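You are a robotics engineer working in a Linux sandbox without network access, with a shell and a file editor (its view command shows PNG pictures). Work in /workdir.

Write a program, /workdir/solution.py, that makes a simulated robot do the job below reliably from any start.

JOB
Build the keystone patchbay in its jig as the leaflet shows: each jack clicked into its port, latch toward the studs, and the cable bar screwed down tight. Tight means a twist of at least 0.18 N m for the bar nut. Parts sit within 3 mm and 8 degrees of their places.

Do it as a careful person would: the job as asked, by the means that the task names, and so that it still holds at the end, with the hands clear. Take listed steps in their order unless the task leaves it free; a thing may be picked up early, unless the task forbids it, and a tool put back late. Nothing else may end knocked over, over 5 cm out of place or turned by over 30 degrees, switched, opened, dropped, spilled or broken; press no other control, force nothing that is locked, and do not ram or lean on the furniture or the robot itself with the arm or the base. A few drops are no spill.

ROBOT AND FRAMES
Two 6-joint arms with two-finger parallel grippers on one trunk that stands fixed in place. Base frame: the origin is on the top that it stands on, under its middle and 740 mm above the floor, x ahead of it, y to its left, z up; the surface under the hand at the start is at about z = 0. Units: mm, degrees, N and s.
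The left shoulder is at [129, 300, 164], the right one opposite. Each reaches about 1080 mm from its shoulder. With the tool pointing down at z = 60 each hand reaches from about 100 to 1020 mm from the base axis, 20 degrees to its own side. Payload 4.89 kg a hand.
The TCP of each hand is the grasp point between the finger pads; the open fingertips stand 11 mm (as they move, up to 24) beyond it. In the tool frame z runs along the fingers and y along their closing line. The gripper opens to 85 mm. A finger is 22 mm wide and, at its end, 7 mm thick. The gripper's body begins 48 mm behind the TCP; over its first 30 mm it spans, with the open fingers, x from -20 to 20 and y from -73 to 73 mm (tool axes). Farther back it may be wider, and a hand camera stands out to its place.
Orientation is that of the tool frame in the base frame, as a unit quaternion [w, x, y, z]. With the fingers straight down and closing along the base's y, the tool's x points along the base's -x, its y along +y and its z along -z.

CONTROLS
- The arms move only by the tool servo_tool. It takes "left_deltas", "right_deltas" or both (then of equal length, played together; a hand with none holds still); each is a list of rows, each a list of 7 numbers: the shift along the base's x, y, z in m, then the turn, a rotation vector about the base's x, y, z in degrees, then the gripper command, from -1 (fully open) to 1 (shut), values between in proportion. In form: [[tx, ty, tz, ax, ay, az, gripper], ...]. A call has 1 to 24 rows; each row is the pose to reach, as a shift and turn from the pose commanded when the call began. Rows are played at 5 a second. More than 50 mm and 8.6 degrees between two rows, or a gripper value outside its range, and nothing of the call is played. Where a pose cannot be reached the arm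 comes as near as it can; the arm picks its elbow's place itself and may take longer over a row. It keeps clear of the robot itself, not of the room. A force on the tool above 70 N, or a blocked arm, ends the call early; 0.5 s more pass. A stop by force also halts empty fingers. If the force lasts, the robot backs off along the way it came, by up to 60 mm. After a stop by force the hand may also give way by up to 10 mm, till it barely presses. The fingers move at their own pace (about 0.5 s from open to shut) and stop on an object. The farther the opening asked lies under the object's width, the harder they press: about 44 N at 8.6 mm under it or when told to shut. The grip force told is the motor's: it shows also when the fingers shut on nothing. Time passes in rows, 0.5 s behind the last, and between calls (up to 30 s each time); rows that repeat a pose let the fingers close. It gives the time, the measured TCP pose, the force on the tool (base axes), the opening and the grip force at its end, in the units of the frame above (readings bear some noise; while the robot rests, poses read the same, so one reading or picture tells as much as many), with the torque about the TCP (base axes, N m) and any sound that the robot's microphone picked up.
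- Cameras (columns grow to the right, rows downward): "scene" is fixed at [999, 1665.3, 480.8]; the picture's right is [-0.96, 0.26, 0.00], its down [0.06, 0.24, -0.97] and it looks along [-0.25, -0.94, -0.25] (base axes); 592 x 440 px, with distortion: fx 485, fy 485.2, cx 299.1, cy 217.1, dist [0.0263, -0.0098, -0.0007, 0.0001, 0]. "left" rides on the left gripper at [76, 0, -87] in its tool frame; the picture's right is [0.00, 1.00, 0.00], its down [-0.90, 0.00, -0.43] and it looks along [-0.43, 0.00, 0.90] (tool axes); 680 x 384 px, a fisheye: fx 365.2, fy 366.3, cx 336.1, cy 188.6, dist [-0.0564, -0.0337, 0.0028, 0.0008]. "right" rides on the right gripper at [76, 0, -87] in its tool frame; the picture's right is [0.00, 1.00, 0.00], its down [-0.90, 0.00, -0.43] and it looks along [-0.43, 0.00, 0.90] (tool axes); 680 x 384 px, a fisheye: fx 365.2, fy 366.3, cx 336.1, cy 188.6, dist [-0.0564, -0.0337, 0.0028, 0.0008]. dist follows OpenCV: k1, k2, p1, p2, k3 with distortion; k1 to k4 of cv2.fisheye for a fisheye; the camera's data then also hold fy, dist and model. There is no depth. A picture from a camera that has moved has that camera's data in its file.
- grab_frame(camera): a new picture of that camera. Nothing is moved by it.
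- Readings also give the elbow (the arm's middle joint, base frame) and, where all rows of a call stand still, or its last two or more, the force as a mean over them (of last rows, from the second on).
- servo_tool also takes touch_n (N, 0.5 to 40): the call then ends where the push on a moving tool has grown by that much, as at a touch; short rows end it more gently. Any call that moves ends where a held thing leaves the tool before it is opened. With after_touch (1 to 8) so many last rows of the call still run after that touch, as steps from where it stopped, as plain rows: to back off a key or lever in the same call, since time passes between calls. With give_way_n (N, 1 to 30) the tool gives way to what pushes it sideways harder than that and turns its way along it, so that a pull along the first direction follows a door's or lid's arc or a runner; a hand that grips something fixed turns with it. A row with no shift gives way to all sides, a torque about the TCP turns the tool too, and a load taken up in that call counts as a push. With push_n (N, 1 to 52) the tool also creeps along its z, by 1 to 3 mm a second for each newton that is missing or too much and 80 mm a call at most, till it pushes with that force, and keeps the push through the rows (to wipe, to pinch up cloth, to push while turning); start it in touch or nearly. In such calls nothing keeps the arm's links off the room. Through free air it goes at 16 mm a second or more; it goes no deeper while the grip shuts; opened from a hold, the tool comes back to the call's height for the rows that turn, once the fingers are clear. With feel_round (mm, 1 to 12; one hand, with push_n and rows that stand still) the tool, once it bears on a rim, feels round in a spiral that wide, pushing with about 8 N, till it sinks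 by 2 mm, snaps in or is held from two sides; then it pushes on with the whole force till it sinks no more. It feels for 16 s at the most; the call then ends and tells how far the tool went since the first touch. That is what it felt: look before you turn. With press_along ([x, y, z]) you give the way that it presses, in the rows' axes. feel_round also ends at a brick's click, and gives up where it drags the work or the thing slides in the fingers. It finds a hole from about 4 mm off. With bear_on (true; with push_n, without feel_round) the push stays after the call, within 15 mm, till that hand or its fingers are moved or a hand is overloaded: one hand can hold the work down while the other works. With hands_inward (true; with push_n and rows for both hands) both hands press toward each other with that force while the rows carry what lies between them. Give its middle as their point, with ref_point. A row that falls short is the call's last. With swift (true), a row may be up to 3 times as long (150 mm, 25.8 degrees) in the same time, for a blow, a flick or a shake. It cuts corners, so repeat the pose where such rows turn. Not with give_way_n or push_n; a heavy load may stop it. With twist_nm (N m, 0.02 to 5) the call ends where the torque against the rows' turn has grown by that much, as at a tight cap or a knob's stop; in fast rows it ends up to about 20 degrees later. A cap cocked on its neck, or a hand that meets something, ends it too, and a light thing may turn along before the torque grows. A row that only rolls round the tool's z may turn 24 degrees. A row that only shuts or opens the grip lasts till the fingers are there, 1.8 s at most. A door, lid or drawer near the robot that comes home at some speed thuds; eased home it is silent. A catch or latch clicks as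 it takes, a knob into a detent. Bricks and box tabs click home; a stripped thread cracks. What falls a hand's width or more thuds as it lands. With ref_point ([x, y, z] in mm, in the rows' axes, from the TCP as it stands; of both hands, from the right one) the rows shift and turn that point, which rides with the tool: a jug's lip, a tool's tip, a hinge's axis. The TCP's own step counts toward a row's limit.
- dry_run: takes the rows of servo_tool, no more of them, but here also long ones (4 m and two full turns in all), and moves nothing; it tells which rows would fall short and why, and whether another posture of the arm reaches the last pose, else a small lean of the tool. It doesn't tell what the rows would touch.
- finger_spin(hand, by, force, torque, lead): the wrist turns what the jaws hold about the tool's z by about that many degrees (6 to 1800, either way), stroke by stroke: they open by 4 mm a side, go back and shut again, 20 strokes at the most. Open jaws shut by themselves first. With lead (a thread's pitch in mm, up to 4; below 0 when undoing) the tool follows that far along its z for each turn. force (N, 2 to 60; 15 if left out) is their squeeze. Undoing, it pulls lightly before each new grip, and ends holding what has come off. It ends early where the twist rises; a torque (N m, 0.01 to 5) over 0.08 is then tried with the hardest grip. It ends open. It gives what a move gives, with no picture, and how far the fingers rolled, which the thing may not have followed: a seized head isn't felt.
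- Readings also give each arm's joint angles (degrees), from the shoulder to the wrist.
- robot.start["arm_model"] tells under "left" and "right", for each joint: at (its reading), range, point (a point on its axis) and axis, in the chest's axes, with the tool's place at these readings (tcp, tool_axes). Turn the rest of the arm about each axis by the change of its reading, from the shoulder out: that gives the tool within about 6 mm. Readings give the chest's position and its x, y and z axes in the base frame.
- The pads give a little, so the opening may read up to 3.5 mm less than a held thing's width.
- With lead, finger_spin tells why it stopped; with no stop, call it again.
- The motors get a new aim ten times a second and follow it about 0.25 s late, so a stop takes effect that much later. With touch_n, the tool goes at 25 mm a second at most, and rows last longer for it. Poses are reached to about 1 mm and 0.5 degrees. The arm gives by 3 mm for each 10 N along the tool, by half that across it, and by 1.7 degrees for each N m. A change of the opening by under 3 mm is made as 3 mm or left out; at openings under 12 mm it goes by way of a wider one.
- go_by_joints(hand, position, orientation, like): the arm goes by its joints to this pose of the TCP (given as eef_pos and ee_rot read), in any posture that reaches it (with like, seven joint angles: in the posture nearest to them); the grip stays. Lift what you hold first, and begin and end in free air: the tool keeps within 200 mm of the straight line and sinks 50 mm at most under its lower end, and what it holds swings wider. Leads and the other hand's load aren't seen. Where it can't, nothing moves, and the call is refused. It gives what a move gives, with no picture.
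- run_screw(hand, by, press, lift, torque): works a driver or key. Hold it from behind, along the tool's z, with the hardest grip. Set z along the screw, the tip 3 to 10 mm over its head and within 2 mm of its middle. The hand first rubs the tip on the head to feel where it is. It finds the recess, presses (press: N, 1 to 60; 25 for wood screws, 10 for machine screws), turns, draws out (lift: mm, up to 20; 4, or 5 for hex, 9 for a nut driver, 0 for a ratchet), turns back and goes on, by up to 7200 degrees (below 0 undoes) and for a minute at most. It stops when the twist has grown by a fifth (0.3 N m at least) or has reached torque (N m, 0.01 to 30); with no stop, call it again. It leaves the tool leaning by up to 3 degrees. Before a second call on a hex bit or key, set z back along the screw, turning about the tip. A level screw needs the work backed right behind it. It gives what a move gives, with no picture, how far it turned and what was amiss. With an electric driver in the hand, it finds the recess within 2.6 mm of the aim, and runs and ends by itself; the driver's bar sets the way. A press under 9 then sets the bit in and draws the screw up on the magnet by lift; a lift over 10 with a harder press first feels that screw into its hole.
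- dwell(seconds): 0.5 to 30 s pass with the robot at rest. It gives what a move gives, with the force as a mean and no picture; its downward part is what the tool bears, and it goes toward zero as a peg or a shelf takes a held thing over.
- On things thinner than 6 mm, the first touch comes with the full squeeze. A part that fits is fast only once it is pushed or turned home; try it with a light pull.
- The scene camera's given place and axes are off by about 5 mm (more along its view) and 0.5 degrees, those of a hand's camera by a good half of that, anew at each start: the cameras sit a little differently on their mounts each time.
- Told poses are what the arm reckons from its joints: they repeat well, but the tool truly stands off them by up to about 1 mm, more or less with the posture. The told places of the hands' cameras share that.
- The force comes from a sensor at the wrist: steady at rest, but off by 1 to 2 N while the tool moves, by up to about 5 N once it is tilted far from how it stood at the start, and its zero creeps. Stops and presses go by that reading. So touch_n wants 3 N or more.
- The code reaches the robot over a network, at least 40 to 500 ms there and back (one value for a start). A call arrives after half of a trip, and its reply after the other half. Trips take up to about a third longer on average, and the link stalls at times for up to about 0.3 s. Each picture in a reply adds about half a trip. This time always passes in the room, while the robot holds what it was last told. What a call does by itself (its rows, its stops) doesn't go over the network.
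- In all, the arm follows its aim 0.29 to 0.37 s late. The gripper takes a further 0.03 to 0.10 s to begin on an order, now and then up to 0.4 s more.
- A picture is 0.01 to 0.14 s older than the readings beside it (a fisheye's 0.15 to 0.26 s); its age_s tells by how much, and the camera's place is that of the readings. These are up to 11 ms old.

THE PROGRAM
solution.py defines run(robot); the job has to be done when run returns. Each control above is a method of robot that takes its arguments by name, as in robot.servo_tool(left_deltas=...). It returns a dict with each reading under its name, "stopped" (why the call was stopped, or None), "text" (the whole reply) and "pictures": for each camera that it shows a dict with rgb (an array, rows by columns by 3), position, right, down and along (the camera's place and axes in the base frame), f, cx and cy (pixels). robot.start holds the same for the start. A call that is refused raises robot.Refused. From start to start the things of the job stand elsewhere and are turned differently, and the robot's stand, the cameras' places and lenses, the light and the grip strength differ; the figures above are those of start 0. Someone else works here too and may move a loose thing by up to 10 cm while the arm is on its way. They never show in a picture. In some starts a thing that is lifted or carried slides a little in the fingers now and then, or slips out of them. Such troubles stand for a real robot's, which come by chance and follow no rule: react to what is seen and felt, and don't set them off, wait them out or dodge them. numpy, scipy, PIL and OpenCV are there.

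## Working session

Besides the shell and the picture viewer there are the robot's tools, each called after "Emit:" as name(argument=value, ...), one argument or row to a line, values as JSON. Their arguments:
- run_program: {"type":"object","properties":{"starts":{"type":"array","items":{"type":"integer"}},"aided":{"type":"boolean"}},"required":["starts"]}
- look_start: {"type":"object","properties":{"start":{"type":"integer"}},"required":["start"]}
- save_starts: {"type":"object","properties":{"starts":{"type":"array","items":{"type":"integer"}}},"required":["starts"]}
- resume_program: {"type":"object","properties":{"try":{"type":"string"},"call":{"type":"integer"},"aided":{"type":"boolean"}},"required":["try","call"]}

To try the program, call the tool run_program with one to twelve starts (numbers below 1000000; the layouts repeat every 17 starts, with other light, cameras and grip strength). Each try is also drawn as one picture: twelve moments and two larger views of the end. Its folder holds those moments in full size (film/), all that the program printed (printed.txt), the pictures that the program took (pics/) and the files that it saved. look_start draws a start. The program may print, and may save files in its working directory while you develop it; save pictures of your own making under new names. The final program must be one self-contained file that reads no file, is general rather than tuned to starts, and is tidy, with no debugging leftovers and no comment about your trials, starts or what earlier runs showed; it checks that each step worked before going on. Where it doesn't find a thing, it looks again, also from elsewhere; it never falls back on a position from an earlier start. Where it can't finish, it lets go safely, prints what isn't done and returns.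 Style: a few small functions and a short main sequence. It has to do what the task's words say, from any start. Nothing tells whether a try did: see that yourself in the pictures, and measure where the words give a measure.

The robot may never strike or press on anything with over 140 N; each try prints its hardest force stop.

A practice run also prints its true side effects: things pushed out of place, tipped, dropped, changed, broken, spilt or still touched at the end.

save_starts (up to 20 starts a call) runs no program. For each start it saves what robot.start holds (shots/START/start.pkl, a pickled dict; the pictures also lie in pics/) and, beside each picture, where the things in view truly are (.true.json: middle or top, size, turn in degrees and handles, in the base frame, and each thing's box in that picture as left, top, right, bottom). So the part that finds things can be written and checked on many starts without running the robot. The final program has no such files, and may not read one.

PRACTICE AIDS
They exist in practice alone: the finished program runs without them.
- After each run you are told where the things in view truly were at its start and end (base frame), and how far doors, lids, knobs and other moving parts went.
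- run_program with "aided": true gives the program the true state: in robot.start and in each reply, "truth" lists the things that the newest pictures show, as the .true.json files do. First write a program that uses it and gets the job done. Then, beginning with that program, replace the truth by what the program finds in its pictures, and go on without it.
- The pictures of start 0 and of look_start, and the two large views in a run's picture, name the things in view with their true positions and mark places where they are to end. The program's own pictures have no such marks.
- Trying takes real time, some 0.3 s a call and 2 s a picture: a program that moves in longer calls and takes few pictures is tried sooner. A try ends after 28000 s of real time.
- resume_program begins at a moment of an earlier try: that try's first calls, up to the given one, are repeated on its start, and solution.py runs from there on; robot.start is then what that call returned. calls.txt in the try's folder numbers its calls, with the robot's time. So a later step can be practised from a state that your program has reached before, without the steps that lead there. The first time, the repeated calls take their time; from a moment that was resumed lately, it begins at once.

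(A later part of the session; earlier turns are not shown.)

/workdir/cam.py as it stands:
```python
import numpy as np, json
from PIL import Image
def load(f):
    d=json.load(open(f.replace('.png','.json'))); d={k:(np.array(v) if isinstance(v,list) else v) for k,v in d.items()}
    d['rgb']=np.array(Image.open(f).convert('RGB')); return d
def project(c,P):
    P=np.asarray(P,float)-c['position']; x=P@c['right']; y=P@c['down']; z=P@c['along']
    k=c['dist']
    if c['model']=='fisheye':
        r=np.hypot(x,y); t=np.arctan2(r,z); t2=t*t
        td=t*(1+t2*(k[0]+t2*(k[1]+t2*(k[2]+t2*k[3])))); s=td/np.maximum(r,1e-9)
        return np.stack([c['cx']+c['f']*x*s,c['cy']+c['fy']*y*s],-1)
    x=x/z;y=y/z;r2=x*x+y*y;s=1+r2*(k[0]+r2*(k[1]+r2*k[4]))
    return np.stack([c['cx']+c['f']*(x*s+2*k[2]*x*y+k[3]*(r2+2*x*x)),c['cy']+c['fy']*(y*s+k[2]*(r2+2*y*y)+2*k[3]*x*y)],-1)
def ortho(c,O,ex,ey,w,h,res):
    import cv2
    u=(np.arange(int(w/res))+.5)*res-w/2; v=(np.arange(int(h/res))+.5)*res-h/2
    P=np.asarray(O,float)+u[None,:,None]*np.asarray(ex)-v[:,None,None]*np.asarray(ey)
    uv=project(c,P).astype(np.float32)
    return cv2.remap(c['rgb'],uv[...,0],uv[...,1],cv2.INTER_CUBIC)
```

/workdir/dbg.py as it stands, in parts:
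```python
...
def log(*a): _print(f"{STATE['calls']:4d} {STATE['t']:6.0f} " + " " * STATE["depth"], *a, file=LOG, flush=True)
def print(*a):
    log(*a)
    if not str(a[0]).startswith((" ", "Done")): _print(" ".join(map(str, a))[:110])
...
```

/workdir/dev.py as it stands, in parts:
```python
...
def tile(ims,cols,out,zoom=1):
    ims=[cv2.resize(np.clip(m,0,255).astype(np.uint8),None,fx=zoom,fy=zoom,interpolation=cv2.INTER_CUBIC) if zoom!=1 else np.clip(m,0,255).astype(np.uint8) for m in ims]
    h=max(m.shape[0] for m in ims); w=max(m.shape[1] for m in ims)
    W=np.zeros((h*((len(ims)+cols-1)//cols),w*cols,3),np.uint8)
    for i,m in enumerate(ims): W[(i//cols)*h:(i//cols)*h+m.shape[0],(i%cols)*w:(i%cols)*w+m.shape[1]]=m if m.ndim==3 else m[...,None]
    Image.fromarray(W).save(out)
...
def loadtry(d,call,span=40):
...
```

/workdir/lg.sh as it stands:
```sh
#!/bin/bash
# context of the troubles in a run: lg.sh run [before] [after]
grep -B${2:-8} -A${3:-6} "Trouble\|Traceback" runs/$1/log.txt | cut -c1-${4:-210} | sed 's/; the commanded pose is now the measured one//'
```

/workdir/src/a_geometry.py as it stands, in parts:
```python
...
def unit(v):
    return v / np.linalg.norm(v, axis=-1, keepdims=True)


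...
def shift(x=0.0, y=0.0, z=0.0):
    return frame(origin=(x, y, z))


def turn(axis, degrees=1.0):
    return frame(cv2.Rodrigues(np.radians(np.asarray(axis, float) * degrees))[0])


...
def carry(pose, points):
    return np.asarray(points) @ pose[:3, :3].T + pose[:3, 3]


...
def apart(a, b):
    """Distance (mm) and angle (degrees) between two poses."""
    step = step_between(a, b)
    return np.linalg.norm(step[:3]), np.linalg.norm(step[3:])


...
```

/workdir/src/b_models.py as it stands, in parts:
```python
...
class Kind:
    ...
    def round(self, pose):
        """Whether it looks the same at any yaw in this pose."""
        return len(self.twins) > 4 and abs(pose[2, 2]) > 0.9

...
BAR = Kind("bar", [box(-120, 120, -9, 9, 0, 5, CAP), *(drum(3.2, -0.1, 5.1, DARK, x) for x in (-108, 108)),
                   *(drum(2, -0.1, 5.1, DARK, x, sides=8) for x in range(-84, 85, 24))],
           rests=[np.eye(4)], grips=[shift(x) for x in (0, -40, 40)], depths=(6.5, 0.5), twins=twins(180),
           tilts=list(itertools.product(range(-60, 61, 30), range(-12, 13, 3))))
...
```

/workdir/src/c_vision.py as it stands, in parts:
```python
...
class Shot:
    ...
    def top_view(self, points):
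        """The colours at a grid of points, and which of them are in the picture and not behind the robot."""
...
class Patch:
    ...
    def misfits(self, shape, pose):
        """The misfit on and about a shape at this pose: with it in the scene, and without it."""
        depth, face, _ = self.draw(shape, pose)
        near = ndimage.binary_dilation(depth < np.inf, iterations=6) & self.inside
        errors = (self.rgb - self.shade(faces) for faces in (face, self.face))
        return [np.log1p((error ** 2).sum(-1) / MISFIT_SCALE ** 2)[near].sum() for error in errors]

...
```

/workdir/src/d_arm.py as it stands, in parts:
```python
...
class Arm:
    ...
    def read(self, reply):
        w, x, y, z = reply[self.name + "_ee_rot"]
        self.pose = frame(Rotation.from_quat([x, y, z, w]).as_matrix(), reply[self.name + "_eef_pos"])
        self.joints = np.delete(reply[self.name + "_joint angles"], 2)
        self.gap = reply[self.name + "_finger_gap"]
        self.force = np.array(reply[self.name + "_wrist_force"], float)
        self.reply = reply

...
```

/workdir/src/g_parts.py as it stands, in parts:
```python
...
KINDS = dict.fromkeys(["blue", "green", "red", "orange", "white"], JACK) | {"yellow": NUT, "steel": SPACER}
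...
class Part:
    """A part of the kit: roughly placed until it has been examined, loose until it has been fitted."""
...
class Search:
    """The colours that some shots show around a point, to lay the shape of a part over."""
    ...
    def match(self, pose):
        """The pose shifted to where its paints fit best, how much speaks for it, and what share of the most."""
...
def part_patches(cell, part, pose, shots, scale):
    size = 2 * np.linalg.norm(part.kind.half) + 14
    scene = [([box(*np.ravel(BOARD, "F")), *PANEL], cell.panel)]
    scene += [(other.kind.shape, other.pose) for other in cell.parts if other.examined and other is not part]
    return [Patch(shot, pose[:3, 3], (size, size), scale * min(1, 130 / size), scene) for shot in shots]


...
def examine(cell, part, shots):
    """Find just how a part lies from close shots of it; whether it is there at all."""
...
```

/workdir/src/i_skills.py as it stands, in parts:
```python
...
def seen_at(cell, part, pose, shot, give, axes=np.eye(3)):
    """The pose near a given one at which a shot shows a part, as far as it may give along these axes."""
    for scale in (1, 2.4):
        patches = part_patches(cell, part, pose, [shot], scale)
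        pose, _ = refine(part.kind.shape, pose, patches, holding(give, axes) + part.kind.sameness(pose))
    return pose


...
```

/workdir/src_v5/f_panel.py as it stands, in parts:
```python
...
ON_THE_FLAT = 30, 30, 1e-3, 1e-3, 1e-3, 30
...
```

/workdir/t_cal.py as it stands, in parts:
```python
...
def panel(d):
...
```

Emit:
run_program(
  starts=[60,61,62,63,64,65,66,67,68,69,70,71],
)

```text
start 60: the program ran to its end; ended at 1655 s after 864 calls; force stops 0; side effects: none; picture: runs/047_start60/film.png
truly, at the start (base frame, mm): spacer tube middle [598.0, 365.0, 25.0], turned -76.0 degrees; spacer tube middle [515.0, 478.0, 25.0], turned -64.0 degrees; cable bar middle [390.0, 284.0, 23.0], turned -135.0 degrees; panel jack middle [556.0, 378.0, 17.0], turned 127.0 degrees; panel jack middle [125.0, 259.0, 17.0], turned 2.0 degrees; panel jack middle [502.0, 343.0, 17.0], turned 77.0 degrees; panel jack middle [249.0, 55.0, 17.0], turned -69.0 degrees; panel jack middle [419.0, 387.0, 17.0], turned 151.0 degrees; panel jack middle [388.0, 523.0, 17.0], turned -103.0 degrees; panel jack middle [230.0, 156.0, 17.0], turned 136.0 degrees; panel jack middle [156.0, 124.0, 17.0], turned 5.0 degrees; bar nut middle [377.0, 197.0, 16.0], turned 117.0 degrees; bar nut middle [327.0, 149.0, 16.0], turned -47.0 degrees; patchbay leaflet middle [537.0, 105.0, 133.0], turned -135.0 degrees; blue network lead middle [567.0, 749.0, 3.0]; white network lead middle [616.0, 700.0, 3.0]
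truly, at the end (base frame, mm): spacer tube middle [231.0, 289.0, 34.0], turned -81.0 degrees; spacer tube middle [383.0, 442.0, 34.0], turned -55.0 degrees; cable bar middle [307.0, 366.0, 53.0], turned -135.0 degrees; panel jack middle [355.0, 437.0, 24.0], turned -135.0 degrees; panel jack middle [338.0, 420.0, 25.0], turned -134.0 degrees; panel jack middle [321.0, 403.0, 25.0], turned -135.0 degrees; panel jack middle [237.0, 318.0, 25.0], turned -134.0 degrees; panel jack middle [287.0, 369.0, 25.0], turned -135.0 degrees; panel jack middle [271.0, 352.0, 25.0], turned -134.0 degrees; panel jack middle [254.0, 335.0, 25.0], turned -134.0 degrees; panel jack middle [304.0, 386.0, 25.0], turned -134.0 degrees; bar nut middle [384.0, 442.0, 63.0], turned -53.0 degrees; bar nut middle [232.0, 289.0, 63.0], turned 90.0 degrees
Trouble with the orange jack in port 3: the orange jack is not in the fingers as it should be.
sim 1655.0 real 3449 calls 864

start 61: the program ran to its end; ended at 2059 s after 933 calls; force stops 0; side effects: none; picture: runs/047_start61/film.png
truly, at the start (base frame, mm): spacer tube middle [388.0, 346.0, 25.0], turned 36.0 degrees; spacer tube middle [378.0, 542.0, 25.0], turned 145.0 degrees; cable bar middle [355.0, 249.0, 23.0], turned -135.0 degrees; panel jack middle [577.0, 497.0, 17.0], turned -22.0 degrees; panel jack middle [142.0, 0.0, 17.0], turned -174.0 degrees; panel jack middle [546.0, 461.0, 17.0], turned -143.0 degrees; panel jack middle [185.0, 373.0, 17.0], turned 25.0 degrees; panel jack middle [498.0, 466.0, 17.0], turned 84.0 degrees; panel jack middle [344.0, 516.0, 17.0], turned -82.0 degrees; panel jack middle [85.0, 242.0, 17.0], turned -33.0 degrees; panel jack middle [364.0, 185.0,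 17.0], turned 47.0 degrees; bar nut middle [204.0, 187.0, 16.0], turned 164.0 degrees; patchbay leaflet middle [516.0, 77.0, 133.0], turned -133.0 degrees; patchbay kit board middle [313.0, 291.0, 10.0], turned -135.0 degrees; keystone panel middle [263.0, 341.0, 35.0], turned -135.0 degrees; blue network lead middle [532.0, 713.0, 3.0]
truly, at the end (base frame, mm): spacer tube middle [350.0, 407.0, 34.0], turned 51.0 degrees; spacer tube middle [197.0, 254.0, 34.0], turned 160.0 degrees; cable bar middle [274.0, 330.0, 53.0], turned -135.0 degrees; panel jack middle [321.0, 402.0, 25.0], turned -135.0 degrees; panel jack middle [304.0, 385.0, 25.0], turned -135.0 degrees; panel jack middle [219.0, 300.0, 24.0], turned -134.0 degrees; panel jack middle [270.0, 351.0, 25.0], turned -134.0 degrees; panel jack middle [253.0, 334.0, 24.0], turned -134.0 degrees; panel jack middle [236.0, 317.0, 25.0], turned -135.0 degrees; panel jack middle [287.0, 368.0, 25.0], turned -135.0 degrees; panel jack middle [202.0, 283.0, 25.0], turned -135.0 degrees; bar nut middle [197.0, 254.0, 63.0], turned 150.0 degrees; bar nut middle [349.0, 407.0, 63.0], turned -70.0 degrees
Trouble with the blue jack in port 2: the right arm did not get through: stopped in row 21 (right hand): the h
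Trouble with the white jack in port 5: the right arm did not get through: stopped in row 13 (right hand): the 
Trouble with the white jack in port 5: the left arm did not get through: stopped in row 4 (left hand): the hel
sim 2058.4 real 3920 calls 933

start 62: the program ran to its end; ended at 1855 s after 826 calls; force stops 0; side effects: none; picture: runs/047_start62/film.png
truly, at the start (base frame, mm): spacer tube middle [605.0, 479.0, 25.0], turned -25.0 degrees; spacer tube middle [453.0, 538.0, 25.0], turned -31.0 degrees; cable bar middle [390.0, 284.0, 23.0], turned -135.0 degrees; panel jack middle [547.0, 617.0, 16.0], turned 59.0 degrees; panel jack middle [424.0, 191.0, 17.0], turned 12.0 degrees; panel jack middle [410.0, 590.0, 17.0], turned 154.0 degrees; panel jack middle [49.0, 86.0, 9.0], turned 159.0 degrees; panel jack middle [307.0, 299.0, 17.0], turned 4.0 degrees; panel jack middle [393.0, 504.0, 17.0], turned -96.0 degrees; panel jack middle [224.0, 388.0, 17.0], turned -64.0 degrees; panel jack middle [125.0, 200.0, 17.0], turned 91.0 degrees; bar nut middle [257.0, 412.0, 16.0], turned -48.0 degrees; bar nut middle [216.0, 177.0, 16.0], turned -59.0 degrees; patchbay leaflet middle [537.0, 106.0, 133.0], turned -133.0 degrees; patchbay kit board middle [348.0, 327.0, 10.0], turned -135.0 degrees; keystone panel middle [298.0, 376.0, 35.0], turned -135.0 degrees
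truly, at the end (base frame, mm): spacer tube middle [232.0, 289.0, 34.0], turned -40.0 degrees; cable bar middle [309.0, 366.0, 53.0], turned -135.0 degrees; panel jack middle [339.0, 420.0, 24.0], turned -134.0 degrees; panel jack middle [356.0, 437.0, 24.0], turned -135.0 degrees; panel jack middle [254.0, 335.0, 25.0], turned -135.0 degrees; panel jack middle [237.0, 318.0, 25.0], turned -134.0 degrees; panel jack middle [288.0, 369.0, 25.0], turned -135.0 degrees; panel jack middle [271.0, 352.0, 25.0], turned -135.0 degrees; panel jack middle [322.0, 403.0, 25.0], turned -135.0 degrees; panel jack middle [305.0, 386.0, 25.0], turned -134.0 degrees; bar nut middle [385.0, 443.0, 63.0], turned 68.0 degrees; bar nut middle [232.0, 290.0, 63.0], turned 112.0 degrees
Trouble with the blue jack in port 2: the blue jack is not in the fingers as it should be.
sim 1854.5 real 3718 calls 826

start 63: the program ran to its end; ended at 1750 s after 867 calls; force stops 0; side effects: none; picture: runs/047_start63/film.png
truly, at the start (base frame, mm): spacer tube middle [523.0, 467.0, 25.0], turned 146.0 degrees; spacer tube middle [627.0, 419.0, 25.0], turned 139.0 degrees; cable bar middle [390.0, 284.0, 23.0], turned -135.0 degrees; panel jack middle [457.0, 535.0, 18.0], turned -45.0 degrees; panel jack middle [193.0, 366.0, 17.0], turned -92.0 degrees; panel jack middle [606.0, 372.0, 17.0], turned -46.0 degrees; panel jack middle [316.0, 268.0, 17.0], turned 96.0 degrees; panel jack middle [504.0, 323.0, 17.0], turned 87.0 degrees; panel jack middle [586.0, 550.0, 17.0], turned 56.0 degrees; panel jack middle [287.0, 76.0, 17.0], turned 151.0 degrees; panel jack middle [190.0, 200.0, 17.0], turned -165.0 degrees; bar nut middle [462.0, 271.0, 16.0],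 turned -135.0 degrees; bar nut middle [264.0, 180.0, 16.0], turned -43.0 degrees; patchbay leaflet middle [556.0, 136.0, 133.0], turned -135.0 degrees; blue network lead middle [567.0, 749.0, 3.0]; patchbay kit board middle [348.0, 327.0, 10.0], turned -135.0 degrees
truly, at the end (base frame, mm): spacer tube middle [232.0, 290.0, 34.0], turned 126.0 degrees; cable bar middle [309.0, 365.0, 53.0], turned -135.0 degrees; panel jack middle [356.0, 437.0, 25.0], turned -135.0 degrees; panel jack middle [339.0, 420.0, 24.0], turned -135.0 degrees; panel jack middle [322.0, 403.0, 24.0], turned -135.0 degrees; panel jack middle [305.0, 386.0, 24.0], turned -135.0 degrees; panel jack middle [288.0, 369.0, 24.0], turned -136.0 degrees; panel jack middle [271.0, 352.0, 25.0], turned -135.0 degrees; panel jack middle [254.0, 335.0, 25.0], turned -135.0 degrees; panel jack middle [237.0, 318.0, 25.0], turned -135.0 degrees; bar nut middle [385.0, 442.0, 63.0], turned 63.0 degrees; bar nut middle [232.0, 289.0, 63.0], turned 121.0 degrees
Trouble with the blue jack in port 1: the blue jack is not in the fingers as it should be.
Trouble with the blue jack in port 1: the left arm did not get through: stopped in row 4 (left hand): the held
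sim 1749.7 real 3485 calls 867

start 64: the program ran to its end; ended at 1739 s after 867 calls; force stops 0; side effects: none; picture: runs/047_start64/film.png
truly, at the start (base frame, mm): spacer tube middle [495.0, 300.0, 25.0], turned 66.0 degrees; spacer tube middle [373.0, 165.0, 25.0], turned 39.0 degrees; cable bar middle [355.0, 249.0, 23.0], turned -135.0 degrees; panel jack middle [422.0, 370.0, 17.0], turned 68.0 degrees; panel jack middle [154.0, -21.0, 17.0], turned -166.0 degrees; panel jack middle [419.0, 432.0, 17.0], turned -44.0 degrees; panel jack middle [87.0, 257.0, 17.0], turned 173.0 degrees; panel jack middle [458.0, 614.0, 17.0], turned 77.0 degrees; panel jack middle [571.0, 444.0, 17.0], turned 78.0 degrees; panel jack middle [155.0, 87.0, 17.0], turned -116.0 degrees; panel jack middle [164.0, 154.0, 17.0], turned -152.0 degrees; bar nut middle [116.0, 96.0, 16.0], turned 101.0 degrees; bar nut middle [212.0, 375.0, 16.0], turned -53.0 degrees; patchbay leaflet middle [500.0, 70.0, 133.0], turned -133.0 degrees; keystone panel middle [263.0, 341.0, 35.0], turned -135.0 degrees; patchbay kit board middle [313.0, 291.0, 10.0], turned -135.0 degrees
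truly, at the end (base frame, mm): spacer tube middle [197.0, 254.0, 34.0], turned 66.0 degrees; cable bar middle [274.0, 331.0, 53.0], turned -135.0 degrees; panel jack middle [321.0, 402.0, 25.0], turned -134.0 degrees; panel jack middle [304.0, 385.0, 24.0], turned -135.0 degrees; panel jack middle [287.0, 368.0, 25.0], turned -135.0 degrees; panel jack middle [270.0, 351.0, 25.0], turned -135.0 degrees; panel jack middle [253.0, 334.0, 24.0], turned -134.0 degrees; panel jack middle [236.0, 317.0, 25.0], turned -135.0 degrees; panel jack middle [219.0, 300.0, 24.0], turned -134.0 degrees; panel jack middle [202.0, 283.0, 25.0], turned -135.0 degrees; bar nut middle [197.0, 255.0, 63.0], turned -122.0 degrees; bar nut middle [350.0, 407.0, 63.0], turned 85.0 degrees
Trouble with the blue jack in port 2: the right arm did not get through: stopped in row 18 (right hand): the h
Trouble with the cable bar on the spacers: the right arm was stopped in row 5 (right hand): the held thing lef
sim 1739.3 real 3628 calls 867

start 65: the program ran to its end; ended at 1607 s after 737 calls; force stops 0; side effects: none; picture: runs/047_start65/film.png
truly, at the start (base frame, mm): spacer tube middle [355.0, 165.0, 25.0], turned -54.0 degrees; spacer tube middle [363.0, 209.0, 25.0], turned 32.0 degrees; cable bar middle [355.0, 249.0, 23.0], turned -135.0 degrees; panel jack middle [405.0, 438.0, 17.0], turned -155.0 degrees; panel jack middle [140.0, 325.0, 17.0], turned 166.0 degrees; panel jack middle [448.0, 402.0, 17.0], turned -167.0 degrees; panel jack middle [157.0, 104.0, 17.0], turned 135.0 degrees; panel jack middle [531.0, 526.0, 17.0], turned -175.0 degrees; panel jack middle [658.0, 504.0, 9.0], turned 124.0 degrees; panel jack middle [139.0,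 170.0, 18.0], turned 45.0 degrees; panel jack middle [204.0, 167.0, 17.0], turned -143.0 degrees; bar nut middle [81.0, 58.0, 16.0], turned 48.0 degrees; bar nut middle [317.0, 113.0, 16.0], turned 176.0 degrees; patchbay leaflet middle [510.0, 94.0, 133.0], turned -135.0 degrees; keystone panel middle [263.0, 341.0, 35.0], turned -135.0 degrees; blue network lead middle [532.0, 713.0, 3.0]
truly, at the end (base frame, mm): spacer tube middle [197.0, 254.0, 34.0], turned -39.0 degrees; cable bar middle [273.0, 330.0, 53.0], turned -135.0 degrees; panel jack middle [321.0, 401.0, 25.0], turned -134.0 degrees; panel jack middle [304.0, 384.0, 24.0], turned -134.0 degrees; panel jack middle [287.0, 367.0, 25.0], turned -135.0 degrees; panel jack middle [202.0, 282.0, 25.0], turned -135.0 degrees; panel jack middle [253.0, 333.0, 25.0], turned -136.0 degrees; panel jack middle [236.0, 316.0, 24.0], turned -135.0 degrees; panel jack middle [219.0, 299.0, 24.0], turned -135.0 degrees; panel jack middle [270.0, 350.0, 24.0], turned -134.0 degrees; bar nut middle [197.0, 254.0, 63.0], turned -175.0 degrees; bar nut middle [349.0, 406.0, 63.0], turned 16.0 degrees
sim 1607.2 real 3236 calls 737

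start 66: the program ran to its end; ended at 1760 s after 887 calls; force stops 0; side effects: none; picture: runs/047_start66/film.png
truly, at the start (base frame, mm): spacer tube middle [603.0, 513.0, 25.0], turned -87.0 degrees; spacer tube middle [445.0, 453.0, 25.0], turned 71.0 degrees; cable bar middle [390.0, 284.0, 23.0], turned -135.0 degrees; panel jack middle [229.0, 426.0, 17.0], turned -128.0 degrees; panel jack middle [293.0, 91.0, 17.0], turned 22.0 degrees; panel jack middle [647.0, 497.0, 17.0], turned -19.0 degrees; panel jack middle [36.0, 228.0, 17.0], turned -73.0 degrees; panel jack middle [411.0, 567.0, 17.0], turned -13.0 degrees; panel jack middle [419.0, 492.0, 17.0], turned 112.0 degrees; panel jack middle [310.0, 289.0, 17.0], turned -117.0 degrees; panel jack middle [127.0, 194.0, 17.0], turned -30.0 degrees; bar nut middle [333.0, 127.0, 16.0], turned 154.0 degrees; bar nut middle [63.0, 73.0, 8.0], turned -13.0 degrees; patchbay leaflet middle [540.0, 109.0, 133.0], turned -134.0 degrees; keystone panel middle [298.0, 376.0, 35.0], turned -135.0 degrees; patchbay kit board middle [348.0, 327.0, 10.0], turned -135.0 degrees
truly, at the end (base frame, mm): cable bar middle [309.0, 364.0, 53.0], turned -135.0 degrees; panel jack middle [356.0, 436.0, 24.0], turned -135.0 degrees; panel jack middle [339.0, 419.0, 25.0], turned -135.0 degrees; panel jack middle [254.0, 335.0, 25.0], turned -136.0 degrees; panel jack middle [237.0, 318.0, 25.0], turned -134.0 degrees; panel jack middle [288.0, 369.0, 25.0], turned -136.0 degrees; panel jack middle [271.0, 352.0, 24.0], turned -135.0 degrees; panel jack middle [322.0, 402.0, 24.0], turned -135.0 degrees; panel jack middle [305.0, 386.0, 25.0], turned -135.0 degrees; bar nut middle [385.0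, 442.0, 63.0], turned -8.0 degrees; bar nut middle [232.0, 289.0, 63.0], turned 121.0 degrees
Trouble with the orange jack in port 3: the left arm did not get through: stopped in row 10 (left hand): the h
Trouble with the green jack in port 8: the right arm did not get through: stopped in row 8 (right hand): the h
sim 1759.7 real 3435 calls 887

start 67: the program ran to its end; ended at 1851 s after 795 calls; force stops 0; side effects: none; picture: runs/047_start67/film.png
truly, at the start (base frame, mm): spacer tube middle [433.0, 624.0, 25.0], turned -124.0 degrees; spacer tube middle [306.0, 497.0, 25.0], turned -43.0 degrees; cable bar middle [390.0, 284.0, 23.0], turned -135.0 degrees; panel jack middle [525.0, 602.0, 17.0], turned -153.0 degrees; panel jack middle [216.0, 224.0, 17.0], turned 162.0 degrees; panel jack middle [530.0, 496.0, 17.0], turned 60.0 degrees; panel jack middle [163.0, 263.0, 17.0], turned -19.0 degrees; panel jack middle [640.0, 409.0, 17.0], turned 28.0 degrees; panel jack middle [584.0, 503.0, 17.0], turned -60.0 degrees; panel jack middle [243.0, 71.0, 17.0], turned -29.0 degrees; panel jack middle [298.0, 90.0, 17.0], turned -51.0 degrees; bar nut middle [52.0, 70.0, 8.0], turned -64.0 degrees; bar nut middle [383.0, 167.0, 16.0], turned -36.0 degrees; keystone panel middle [298.0, 376.0, 35.0], turned -135.0 degrees; patchbay leaflet middle [566.0, 134.0, 133.0], turned -137.0 degrees; patchbay kit board middle [348.0, 327.0, 10.0], turned -135.0 degrees
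truly, at the end (base frame, mm): cable bar middle [308.0, 367.0, 53.0], turned -135.0 degrees; panel jack middle [356.0, 437.0, 24.0], turned -135.0 degrees; panel jack middle [339.0, 420.0, 24.0], turned -136.0 degrees; panel jack middle [322.0, 403.0, 25.0], turned -135.0 degrees; panel jack middle [305.0, 386.0, 24.0], turned -135.0 degrees; panel jack middle [288.0, 369.0, 24.0], turned -135.0 degrees; panel jack middle [271.0, 352.0, 24.0], turned -135.0 degrees; panel jack middle [254.0, 335.0, 24.0], turned -135.0 degrees; panel jack middle [237.0, 318.0, 24.0], turned -135.0 degrees; bar nut middle [232.0, 290.0, 63.0], turned 68.0 degrees; bar nut middle [384.0, 442.0, 63.0], turned 157.0 degrees
Trouble with the blue jack in port 1: the blue jack is not in the fingers as it should be.
sim 1850.6 real 3579 calls 795

start 68: the program ran to its end; ended at 2085 s after 892 calls; force stops 0; side effects: none; picture: runs/047_start68/film.png
truly, at the start (base frame, mm): spacer tube middle [469.0, 469.0, 25.0], turned -79.0 degrees; spacer tube middle [534.0, 310.0, 25.0], turned -91.0 degrees; cable bar middle [390.0, 284.0, 23.0], turned -135.0 degrees; panel jack middle [372.0, 555.0, 17.0], turned -169.0 degrees; panel jack middle [488.0, 252.0, 17.0], turned 98.0 degrees; panel jack middle [583.0, 533.0, 17.0], turned -146.0 degrees; panel jack middle [219.0, 56.0, 17.0], turned 55.0 degrees; panel jack middle [499.0, 678.0, 9.0], turned 4.0 degrees; panel jack middle [529.0, 639.0, 13.0], turned 45.0 degrees; panel jack middle [163.0, 263.0, 17.0], turned -110.0 degrees; panel jack middle [120.0, 207.0, 18.0], turned -83.0 degrees; bar nut middle [293.0, 158.0, 16.0], turned -115.0 degrees; bar nut middle [61.0, 75.0, 8.0], turned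 -117.0 degrees; patchbay leaflet middle [535.0, 99.0, 133.0], turned -136.0 degrees; blue network lead middle [567.0, 749.0, 3.0]; blue network plug middle [631.0, 840.0, 6.0], turned -45.0 degrees
truly, at the end (base frame, mm): spacer tube middle [385.0, 443.0, 34.0], turned -66.0 degrees; spacer tube middle [232.0, 290.0, 34.0], turned -79.0 degrees; cable bar middle [308.0, 366.0, 53.0], turned -135.0 degrees; panel jack middle [356.0, 437.0, 24.0], turned -136.0 degrees; panel jack middle [339.0, 420.0, 24.0], turned -134.0 degrees; panel jack middle [254.0, 336.0, 25.0], turned -135.0 degrees; panel jack middle [237.0, 319.0, 24.0], turned -135.0 degrees; panel jack middle [288.0, 370.0, 24.0], turned -136.0 degrees; panel jack middle [271.0, 353.0, 25.0], turned -135.0 degrees; panel jack middle [322.0, 404.0, 24.0], turned -135.0 degrees; panel jack middle [305.0, 387.0, 24.0], turned -135.0 degrees; bar nut middle [385.0, 443.0, 63.0], turned 82.0 degrees; bar nut middle [232.0, 290.0, 63.0], turned 18.0 degrees
Trouble with the green jack in port 8: the right arm did not get through: stopped in row 4 (right hand): the h
sim 2085.0 real 3989 calls 892

start 69: the program ran to its end; ended at 1875 s after 807 calls; force stops 0; side effects: none; picture: runs/047_start69/film.png
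truly, at the start (base frame, mm): spacer tube middle [630.0, 632.0, 17.0], turned -116.0 degrees; spacer tube middle [544.0, 359.0, 25.0], turned -26.0 degrees; cable bar middle [390.0, 284.0, 23.0], turned -135.0 degrees; panel jack middle [619.0, 479.0, 17.0], turned 107.0 degrees; panel jack middle [37.0, 90.0, 9.0], turned 56.0 degrees; panel jack middle [397.0, 522.0, 17.0], turned 61.0 degrees; panel jack middle [170.0, 102.0, 17.0], turned -10.0 degrees; panel jack middle [456.0, 505.0, 17.0], turned 54.0 degrees; panel jack middle [485.0, 465.0, 17.0], turned 92.0 degrees; panel jack middle [226.0, 45.0, 17.0], turned -169.0 degrees; panel jack middle [103.0, 272.0, 17.0], turned -12.0 degrees; bar nut middle [366.0, 148.0, 16.0], turned 156.0 degrees; bar nut middle [223.0, 210.0, 16.0], turned 148.0 degrees; patchbay leaflet middle [539.0, 112.0, 133.0], turned -135.0 degrees; white network lead middle [616.0, 700.0, 3.0]; blue network lead middle [567.0, 749.0, 3.0]
truly, at the end (base frame, mm): spacer tube middle [232.0, 290.0, 34.0], turned -117.0 degrees; spacer tube middle [384.0, 443.0, 34.0], turned -15.0 degrees; cable bar middle [308.0, 366.0, 53.0], turned -135.0 degrees; panel jack middle [356.0, 438.0, 24.0], turned -134.0 degrees; panel jack middle [339.0, 421.0, 24.0], turned -135.0 degrees; panel jack middle [322.0, 404.0, 25.0], turned -135.0 degrees; panel jack middle [237.0, 318.0, 25.0], turned -135.0 degrees; panel jack middle [288.0, 370.0, 24.0], turned -134.0 degrees; panel jack middle [271.0, 352.0, 24.0], turned -134.0 degrees; panel jack middle [254.0, 336.0, 25.0], turned -135.0 degrees; panel jack middle [305.0, 387.0, 24.0], turned -135.0 degrees; bar nut middle [232.0, 290.0, 63.0], turned -52.0 degrees; bar nut middle [384.0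, 443.0, 63.0], turned -25.0 degrees
Trouble with the blue jack in port 2: the blue jack has slid in the fingers.
sim 1874.5 real 3630 calls 807

start 70: the program ran to its end; ended at 1758 s after 786 calls; force stops 0; side effects: none; picture: runs/047_start70/film.png
truly, at the start (base frame, mm): spacer tube middle [530.0, 471.0, 25.0], turned 16.0 degrees; spacer tube middle [522.0, 520.0, 25.0], turned 176.0 degrees; cable bar middle [390.0, 284.0, 23.0], turned -135.0 degrees; panel jack middle [471.0, 533.0, 17.0], turned -152.0 degrees; panel jack middle [465.0, 225.0, 17.0], turned 156.0 degrees; panel jack middle [524.0, 627.0, 17.0], turned 49.0 degrees; panel jack middle [87.0, 95.0, 13.0], turned -135.0 degrees; panel jack middle [461.0, 468.0, 17.0], turned 69.0 degrees; panel jack middle [544.0, 351.0, 17.0], turned -107.0 degrees; panel jack middle [246.0, 82.0, 17.0], turned -21.0 degrees; panel jack middle [173.0, 228.0, 17.0], turned -108.0 degrees; bar nut middle [432.0, 418.0, 16.0], turned 132.0 degrees; bar nut middle [235.0, 402.0, 16.0], turned 130.0 degrees; patchbay leaflet middle [550.0, 113.0, 133.0], turned -136.0 degrees; keystone panel middle [298.0, 376.0, 35.0], turned -135.0 degrees; patchbay kit board middle [348.0, 327.0, 10.0], turned -135.0 degrees
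truly, at the end (base frame, mm): spacer tube middle [384.0, 443.0, 34.0], turned 26.0 degrees; cable bar middle [307.0, 366.0, 53.0], turned -135.0 degrees; panel jack middle [355.0, 437.0, 25.0], turned -135.0 degrees; panel jack middle [339.0, 420.0, 24.0], turned -134.0 degrees; panel jack middle [322.0, 403.0, 24.0], turned -136.0 degrees; panel jack middle [237.0, 318.0, 25.0], turned -135.0 degrees; panel jack middle [287.0, 369.0, 25.0], turned -135.0 degrees; panel jack middle [271.0, 352.0, 24.0], turned -135.0 degrees; panel jack middle [254.0, 335.0, 25.0], turned -135.0 degrees; panel jack middle [304.0, 386.0, 25.0], turned -135.0 degrees; bar nut middle [384.0, 442.0, 63.0], turned -60.0 degrees; bar nut middle [232.0, 289.0, 63.0], turned -97.0 degrees
sim 1757.8 real 3533 calls 786

start 71: the program ran to its end; ended at 1787 s after 795 calls; force stops 0; side effects: none; picture: runs/047_start71/film.png
truly, at the start (base frame, mm): spacer tube middle [465.0, 566.0, 25.0], turned 30.0 degrees; spacer tube middle [404.0, 479.0, 25.0], turned -138.0 degrees; cable bar middle [390.0, 284.0, 23.0], turned -135.0 degrees; panel jack middle [603.0, 521.0, 17.0], turned -36.0 degrees; panel jack middle [298.0, 59.0, 17.0], turned -128.0 degrees; panel jack middle [222.0, 427.0, 17.0], turned 61.0 degrees; panel jack middle [165.0, 56.0, 17.0], turned -143.0 degrees; panel jack middle [427.0, 369.0, 17.0], turned -4.0 degrees; panel jack middle [553.0, 358.0, 17.0], turned 32.0 degrees; panel jack middle [294.0, 259.0, 17.0], turned 19.0 degrees; panel jack middle [198.0, 232.0, 17.0], turned -128.0 degrees; bar nut middle [472.0, 310.0, 16.0], turned 44.0 degrees; patchbay leaflet middle [552.0, 130.0, 133.0], turned -134.0 degrees;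 keystone panel middle [298.0, 376.0, 35.0], turned -135.0 degrees; patchbay kit board middle [348.0, 327.0, 10.0], turned -135.0 degrees; blue network lead middle [567.0, 749.0, 3.0]
truly, at the end (base frame, mm): spacer tube middle [232.0, 290.0, 34.0], turned 32.0 degrees; spacer tube middle [384.0, 442.0, 34.0], turned -152.0 degrees; cable bar middle [307.0, 366.0, 53.0], turned -135.0 degrees; panel jack middle [355.0, 437.0, 25.0], turned -135.0 degrees; panel jack middle [339.0, 420.0, 24.0], turned -134.0 degrees; panel jack middle [322.0, 403.0, 25.0], turned -135.0 degrees; panel jack middle [237.0, 318.0, 25.0], turned -134.0 degrees; panel jack middle [288.0, 369.0, 25.0], turned -136.0 degrees; panel jack middle [271.0, 352.0, 25.0], turned -135.0 degrees; panel jack middle [254.0, 335.0, 25.0], turned -135.0 degrees; panel jack middle [305.0, 386.0, 25.0], turned -134.0 degrees; bar nut middle [384.0, 443.0, 63.0], turned -159.0 degrees; bar nut middle [232.0, 289.0, 63.0], turned 66.0 degrees
sim 1786.8 real 3547 calls 795
```

```bash
cd /workdir; for s in 60 61 62 63 64 66 67 68 69; do echo "== $s"; ./lg.sh 047_start$s 5 4 170; done; for s in $(seq 60 71); do echo $s $(grep -c "Done:" runs/047_start$s/log.txt) $(grep -c "rose to the torque" runs/047_start$s/log.txt) $(grep -c feel_round runs/047_start$s/log.txt) $(grep -c "heard.*snap" runs/047_start$s/log.txt) $(grep -c "thud" runs/047_start$s/log.txt); done
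```

```text
== 60
 206    406  LOCATE the orange jack in port 3
 212    412  examine orange True [-118.6  170.8   16.2] flat 
 212    412  MOVE orange right [-118.6  170.8   16.2] -> [  0.  -66.   16.1] lean 0 0 width 31.4 
 217    436  seen_at [ 1.1  2.2  0.   0.   0.  -5.4] 
 219    441    servo_ {'touch_n': 6} z 35.8 F [0.8, 0.1, 0.0] Tz 0.04 gap 47.2 
 222    446  Trouble with the orange jack in port 3: the orange jack is not in the fingers as it should be.
 222    446  LOCATE the orange jack in port 3
 228    452  examine orange False [-121.   170.1   16.2] flat 
 234    459  spotted [('white', 0, 130, 0.0), ('green', 280, 78, 0.97), ('green', 267, 187, 0.96), ('yellow', 74, 184, 0.97), ('orange', -36, 168, 0.96), ('white', -93, 7
 240    468  examine orange True [-34.3 164.4  16.1] flat 
== 61
 124    281  examine blue True [326.8 154.2  16.3] flat 
 124    281  MOVE blue right [326.8 154.2  16.3] -> [90.  72.  23.7] lean 30 60 width 24.6 
 129    298  seen_at [ 0.   0.5  0.   0.   0.  -0.4] 
 131    304    servo_ {'touch_n': 6} z 35.9 F [-0.6, -0.1, 0.5] Tz -0.01 gap 40.3 
 135    313    servo_ {} z 106.9 F [2.7, 0.7, -1.3] Tz -0.04 gap 0.0 stopped in row 21 (right hand): the held thing left the tool; the commanded pose is now the measured 
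 137    317  Trouble with the blue jack in port 2: the right arm did not get through: stopped in row 21 (right hand): the held thing left the tool; the commanded pose is 
 137    317  LOCATE the blue jack in port 2
 143    326  examine yellow True [150.8  67.4  15.7] flat 
 143    326  examine blue False [87.8 77.2 24.9] flat 
 149    339  spotted [('white', 0, 130, 0.0), ('red', -180, -66, 0.97), ('yellow', 299, -94, 0.97), ('orange', -284, 118, 0.96), ('steel', -223, -60, 0.92), ('yellow', 15
--
 510   1131  examine white True [-255.1   79.2   16. ] flat 
 510   1131  MOVE white right [-255.1   79.2   16. ] -> [-0.  72.  23.7] lean 45 45 width 24.6 
 514   1138  seen_at [ 0.1  0.2 -0.  -0.   0.  -0.5] 
 516   1144    servo_ {'touch_n': 6} z 34.8 F [-2.5, 0.2, -0.4] Tz -0.19 gap 40.8 
 520   1152    servo_ {} z 113.9 F [-2.7, 0.7, -1.0] Tz -0.23 gap 0.0 stopped in row 13 (right hand): the held thing left the tool; the commanded pose is now the measured
 522   1156  Trouble with the white jack in port 5: the right arm did not get through: stopped in row 13 (right hand): the held thing left the tool; the commanded pose is
 522   1156  LOCATE the white jack in port 5
 528   1166  examine steel True [-92.7  86.3  25.1] flat 
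 528   1166  examine white False [-162.5   87.3   25.9] flat 
 534   1175  spotted [('white', 0, 130, 0.0), ('yellow', 299, -94, 0.97), ('yellow', 151, 67, 0.94), ('steel', -92, 86, 0.96), ('white', -259, 5, 0.89), ('steel', -223, -
 545   1205  examine white True [-260.4    5.6   16. ] flat 
 545   1205  MOVE white left [-260.4    5.6   16. ] -> [-0.  72.  23.7] lean 30 60 width 24.6 
 550   1216  seen_at [ 0.8  0.1  0.   0.   0.  -0.3] 
 552   1222    servo_ {'touch_n': 6} z 36.3 F [-0.8, -0.8, -0.5] Tz -0.05 gap 40.8 
 556   1228    servo_ {} z 103.6 F [0.0, -0.4, -0.8] Tz -0.01 gap 0.0 stopped in row 4 (left hand): the held thing left the tool; the commanded pose is now the measured o
 558   1232  Trouble with the white jack in port 5: the left arm did not get through: stopped in row 4 (left hand): the held thing left the tool; the commanded pose is no
 558   1232  LOCATE the white jack in port 5
 564   1241  examine white False [-239.1   22.6   17.4] flat 
 570   1251  spotted [('white', 0, 130, 0.0), ('yellow', 299, -94, 0.97), ('yellow', 151, 67, 0.94), ('white', -128, -16, 0.62), ('steel', -223, -60, 0.96), ('steel', -93
 576   1262  examine white True [-252.8   63.7   16. ] flat 
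== 62
 136    321  LOCATE the blue jack in port 2
 143    333  examine blue True [-90.2  71.7  16.1] flat 
 143    333  MOVE blue left [-90.2  71.7  16.1] -> [-90.  190.   23.7] lean 45 45 width 24.6 
 147    344  seen_at [ 0.3  0.   0.   0.   0.  -0.1] 
 149    350    servo_ {'touch_n': 6} z 34.7 F [1.8, 2.3, -1.7] Tz 0.25 gap 41.1 
 152    356  Trouble with the blue jack in port 2: the blue jack is not in the fingers as it should be.
 152    356  LOCATE the blue jack in port 2
 158    366  examine blue False [-90.8  72.1  16.1] flat 
 164    376  spotted [('white', 0, 130, 0.0), ('green', 382, 30, 0.96), ('steel', -289, 143, 0.86), ('white', 51, 61, 0.95), ('yellow', 5, -54, 0.95), ('orange', 48, -60,
 170    388  examine blue True [-167.9   81.2   16. ] flat 
== 63
  90    195  LOCATE the blue jack in port 1
  96    203  examine blue True [-171.2   15.2   16.1] flat 
  96    203  MOVE blue left [-171.2   15.2   16.1] -> [-172.    15.    23.7] lean 30 60 width 24.6 
 100    212  seen_at [ 0.1 -0.3  0.   0.  -0.  -0.3] 
 102    217    servo_ {'touch_n': 6} z 36.3 F [0.0, 1.3, 0.1] Tz -0.07 gap 40.7 
 105    222  Trouble with the blue jack in port 1: the blue jack is not in the fingers as it should be.
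 105    222  LOCATE the blue jack in port 1
 111    230  examine blue False [-170.8   15.3   16.1] flat 
 117    239  spotted [('white', 0, 130, 0.0), ('yellow', 163, 115, 0.97), ('green', 200, 45, 0.97), ('green', 61, 91, 0.97), ('orange', 217, 202, 0.97), ('blue', 84, -69,
 123    248  examine steel True [-221.9   94.4   25.1] flat 
 123    248  examine blue True [-147.4  109.1   16.1] flat 
 123    248  MOVE blue left [-147.4  109.1   16.1] -> [-135.    72.    23.7] lean 30 60 width 24.6 
 128    260  seen_at [ 0.2  0.1  0.   0.  -0.  -0.2] 
 130    265    servo_ {'touch_n': 6} z 36.3 F [0.1, 0.7, -0.4] Tz -0.08 gap 40.7 
 134    271    servo_ {} z 113.4 F [-0.2, 0.4, -0.4] Tz -0.06 gap 0.0 stopped in row 4 (left hand): the held thing left the tool; the commanded pose is now the measured o
 136    274  Trouble with the blue jack in port 1: the left arm did not get through: stopped in row 4 (left hand): the held thing left the tool; the commanded pose is now
 136    274  LOCATE the blue jack in port 1
 142    281  examine white True [-108.3  183.    16.1] flat 
 142    281  examine blue True [-168.7  119.9   16.1] flat 
 142    281  MOVE blue left [-168.7  119.9   16.1] -> [-90.   72.   23.7] lean 45 45 width 24.6 
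== 64
 166    341  examine blue True [-0.1 72.  16.1] flat 
 166    341  MOVE blue right [-0.1 72.  16.1] -> [-0.  72.  23.7] lean 45 45 width 24.6 
 170    351  seen_at [ 1.3  0.5  0.  -0.  -0.  -0.6] 
 172    355    servo_ {'touch_n': 6} z 34.6 F [0.2, 0.2, 1.2] Tz -0.01 gap 40.4 
 176    364    servo_ {} z 107.9 F [0.7, 0.1, 0.7] Tz 0.02 gap 0.0 stopped in row 18 (right hand): the held thing left the tool; the commanded pose is now the measured on
 178    367  Trouble with the blue jack in port 2: the right arm did not get through: stopped in row 18 (right hand): the held thing left the tool; the commanded pose is 
 178    367  LOCATE the blue jack in port 2
 184    375  examine blue False [ 2.8 65.7 23.6] flat 
 190    383  spotted [('white', 0, 130, 0.0), ('orange', 258, 98, 0.97), ('yellow', 277, 68, 0.97), ('steel', -134, 194, 0.88), ('yellow', 12, -58, 0.95), ('green', 202, 
 196    394  examine blue True [-82.7  56.9  16.1] flat 
--
 672   1327  seen_at [-0.2 -0.2 -0.   0.  -0.   0.1] 
 674   1332    servo_ {'touch_n': 6} z 40.2 F [-1.0, 0.5, -0.6] Tz 0.02 gap 34.4 
 676   1334  held gap 18.0 
 676   1334  seen_at [ 0.4  0.3  0.  -0.  -0.   0.3] 
 677   1336    servo_ {} z 99.9 F [-0.6, 0.4, -1.0] Tz 0.0 gap 0.0 stopped in row 5 (right hand): the held thing left the tool
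 679   1339  Trouble with the cable bar on the spacers: the right arm was stopped in row 5 (right hand): the held thing left the tool; the commanded pose is now the measu
 679   1339  LOCATE the cable bar on the spacers
 685   1346  examine white True [  1.2 130.9  22.6] flat 
 685   1346  MOVE white right [  1.2 130.9  22.6] -> seat lean 0 0 width 18.0 
 689   1370  seen_at [ 0.4  0.2 -0.  -0.   0.   0. ] 
== 66
 167    316  examine orange True [54.5 69.9 16.2] flat 
 167    316  MOVE orange left [54.5 69.9 16.2] -> [-45.   72.   23.7] lean 45 45 width 24.6 
 171    326  seen_at [-0.5 -0.3  0.  -0.   0.  -0.1] 
 173    331    servo_ {'touch_n': 6} z 35.0 F [-1.2, 1.2, 1.2] Tz 0.21 gap 40.5 
 177    338    servo_ {} z 117.5 F [0.3, -1.9, 0.7] Tz -0.01 gap 0.0 stopped in row 10 (left hand): the held thing left the tool; the commanded pose is now the measured o
 179    341  Trouble with the orange jack in port 3: the left arm did not get through: stopped in row 10 (left hand): the held thing left the tool; the commanded pose is 
 179    341  LOCATE the orange jack in port 3
 185    348  examine orange False [-36.5  77.3  24.3] flat 
 191    357  spotted [('white', 0, 130, 0.0), ('yellow', 154, 200, 0.98), ('green', 252, 8, 0.97), ('green', 293, -83, 0.97), ('yellow', 381, 46, 0.96), ('orange', -110, 
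 197    368  examine red True [-166.7    4.5   16. ] flat 
--
 386    752  examine green True [289.6 -82.4  16.3] flat 
 386    752  MOVE green right [289.6 -82.4  16.3] -> [90.  72.  16.1] lean 0 0 width 24.6 
 390    772  seen_at [-0.2 -0.1 -0.  -0.   0.  -0.6] 
 392    776    servo_ {'touch_n': 6} z 36.5 F [0.3, -0.1, -0.3] Tz 0.0 gap 40.8 
 396    782    servo_ {} z 96.1 F [-0.8, 0.0, -0.5] Tz -0.03 gap 0.0 stopped in row 8 (right hand): the held thing left the tool; the commanded pose is now the measured o
 398    785  Trouble with the green jack in port 8: the right arm did not get through: stopped in row 8 (right hand): the held thing left the tool; the commanded pose is 
 398    785  LOCATE the green jack in port 8
 404    792  examine green False [90.6 70.6 16.2] flat 
 410    800  spotted [('white', 0, 130, 0.0), ('yellow', 381, 46, 0.96), ('white', -213, -54, 0.92), ('steel', -310, 122, 0.84), ('yellow', 153, 200, 0.95), ('green', 173
 416    810  examine green True [174.2  -0.8  20.4] flat 
== 67
  70    167  LOCATE the blue jack in port 1
  76    184  examine blue True [-319.9    2.7   16. ] flat 
  76    184  MOVE blue left [-319.9    2.7   16. ] -> [-90.   72.   23.7] lean 45 45 width 24.6 
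  80    196  seen_at [-0.4  0.5  0.  -0.   0.   0.1] 
  82    202    servo_ {'touch_n': 6} z 35.3 F [2.4, 2.3, -2.2] Tz 0.26 gap 41.2 
  85    208  Trouble with the blue jack in port 1: the blue jack is not in the fingers as it should be.
  85    208  LOCATE the blue jack in port 1
  91    218  examine blue False [-319.6    2.1   16. ] flat 
  97    230  spotted [('white', 0, 130, 0.0), ('yellow', 89, 208, 0.98), ('blue', 164, 47, 0.97), ('green', 206, 202, 0.97), ('green', 178, -15, 0.97), ('orange', 258, 17
 103    242  examine steel True [-272.2  -77.8   25. ] flat 
== 68
 378    879  seen_at [ 0.   0.1  0.   0.  -0.  -0.8] 
 380    885    servo_ {'touch_n': 6} z 47.2 F [-0.2, 0.0, -0.5] Tz -0.02 gap 40.9 
 382    887  held gap 24.9 
 382    887  seen_at [ 0.2  0.3 -0.  -0.   0.   0.5] 
 385    893    servo_ {} z 124.8 F [-0.2, -0.2, -1.1] Tz -0.01 gap 0.0 stopped in row 4 (right hand): the held thing left the tool; the commanded pose is now the measured
 387    897  Trouble with the green jack in port 8: the right arm did not get through: stopped in row 4 (right hand): the held thing left the tool; the commanded pose is 
 387    897  LOCATE the green jack in port 8
 393    905  examine green True [162.5  23.8  16.1] flat 
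 393    905  MOVE green right [162.5  23.8  16.1] -> [180.   72.   16.1] lean 0 0 width 31.4 
 397    926  seen_at [-0.7  0.1  0.  -0.  -0.   0. ] 
== 69
 150    350  held gap 24.8 
 150    350  seen_at [ 0.4  0.9 -0.  -0.   0.   0.2] 
 154    355  held gap 24.8 
 154    355  seen_at [-1.2 -1.1 -0.  -0.   0.  -1. ] 
 159    365    servo_ {'touch_n': 4} z 46.5 F [0.5, 0.4, 0.9] Tz 0.0 gap 24.8 touch
 161    369  Trouble with the blue jack in port 2: the blue jack has slid in the fingers.
 161    369  LOCATE the blue jack in port 2
 167    378  examine blue True [-45.3  73.9  23.6] flat 
 167    378  MOVE blue left [-45.3  73.9  23.6] -> seat lean 0 0 width 24.6 
 171    387  seen_at [0. 0. 0. 0. 0. 0.] 
60 13 2 2 8 0
61 13 2 1 8 1
62 13 2 3 8 0
63 13 2 1 8 0
64 13 2 2 8 0
65 13 2 2 8 0
66 13 2 4 8 0
67 13 2 1 8 0
68 13 2 1 8 0
69 13 2 1 8 0
70 13 2 4 8 0
71 13 2 0 8 0
```

```bash
cd /workdir && cat > t_leaf.py <<'E'
from dev import *
ims=[]
for d in sorted(glob.glob('runs/047_*')):
    cell,S=loadtry(d,400,400); best=None
    L=cell.panel@shift(0,262)@turn(X,-35)
    g=np.stack(np.meshgrid(np.arange(-260,260,1.1),[0],np.arange(330,0,-1.1),indexing='ij'),-1)[:,0].transpose(1,0,2)
    pts=carry(L,g)
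    for c,s in S.items():
        rgb,seen=s.top_view(pts); n=unit(s.pose[:3,3]-pts[200,236]); 
        q=seen[100:].mean()**2*max(-n@L[:3,1],0)/np.linalg.norm(s.pose[:3,3]-pts[200,236])
        if best is None or q>best[0]: best=q,rgb
    ims.append(best[1])
tile(ims,3,'v/leaf.png')
E
OMP_NUM_THREADS=1 python3 t_leaf.py
cat > t_gone.py <<'E'
from dev import *
import re,sys
for d in sorted(glob.glob('runs/04[37]_*'))[int(sys.argv[1])::2]:
    L=open(d+'/log.txt').read().split('\n')
    shots,marks=pickle.load(open(d+'/data.pkl','rb'))
    for i,l in enumerate(L):
        m=re.match(r'\s*(\d+)\s+\d+\s+MOVE (\w+) \w+ \[(.*?)\]',l)
        if not m: continue
        nxt=L[i+1]
        if 'seen_at' not in nxt: continue
        call=int(nxt.split()[0]); col=m[2]; at=np.array(m[3].split(),float)
        gone=any('not in the fingers' in x or 'no longer' in x for x in L[i+2:i+4])
        cell,S=loadtry(d,call,60); s=S[call]
        prev=[c for c in S if c<=int(m[1])][:2]
        kind=BAR if 'bar' in [mm for mm in marks if mm['call']<=call][-1]['tag'] and col=='white' else KINDS[col]
        p=Part(kind,col,shift(*carry(cell.panel,at)))
        cell.parts=[q for q in cell.parts if q.fitted or apart(q.pose,p.pose)[0]>20]
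        if not examine(cell,p,[S[c] for c in prev]): print(d,call,'skip'); continue
        pose=seen_at(cell,p,p.pose,s,ON_THE_FLAT)
        share=Search(cell,p,[s],2).match(pose)[2]
        w,wo=part_patches(cell,p,pose,[s],2)[0].misfits(kind.shape,pose)
        print(d[5:],call,col,kind.name,'GONE' if gone else 'there',round(share,2),round(w/max(wo,1e-6),2),np.round(apart(pose,p.pose),1),flush=True)
E
(OMP_NUM_THREADS=1 python3 t_gone.py 0 > tg0.txt 2>&1 &) ; OMP_NUM_THREADS=1 timeout 570 python3 t_gone.py 1 > tg1.txt 2>&1; wc -l tg0.txt tg1.txt; grep -h GONE tg?.txt; grep -h there tg?.txt | sort -k6 -n | head; grep -h there tg?.txt | sort -k7 -n | tail
```

```text
Still running in the background as job /tmp/bash_jobs.1000/ab98e89f374b (pid 6316).
```

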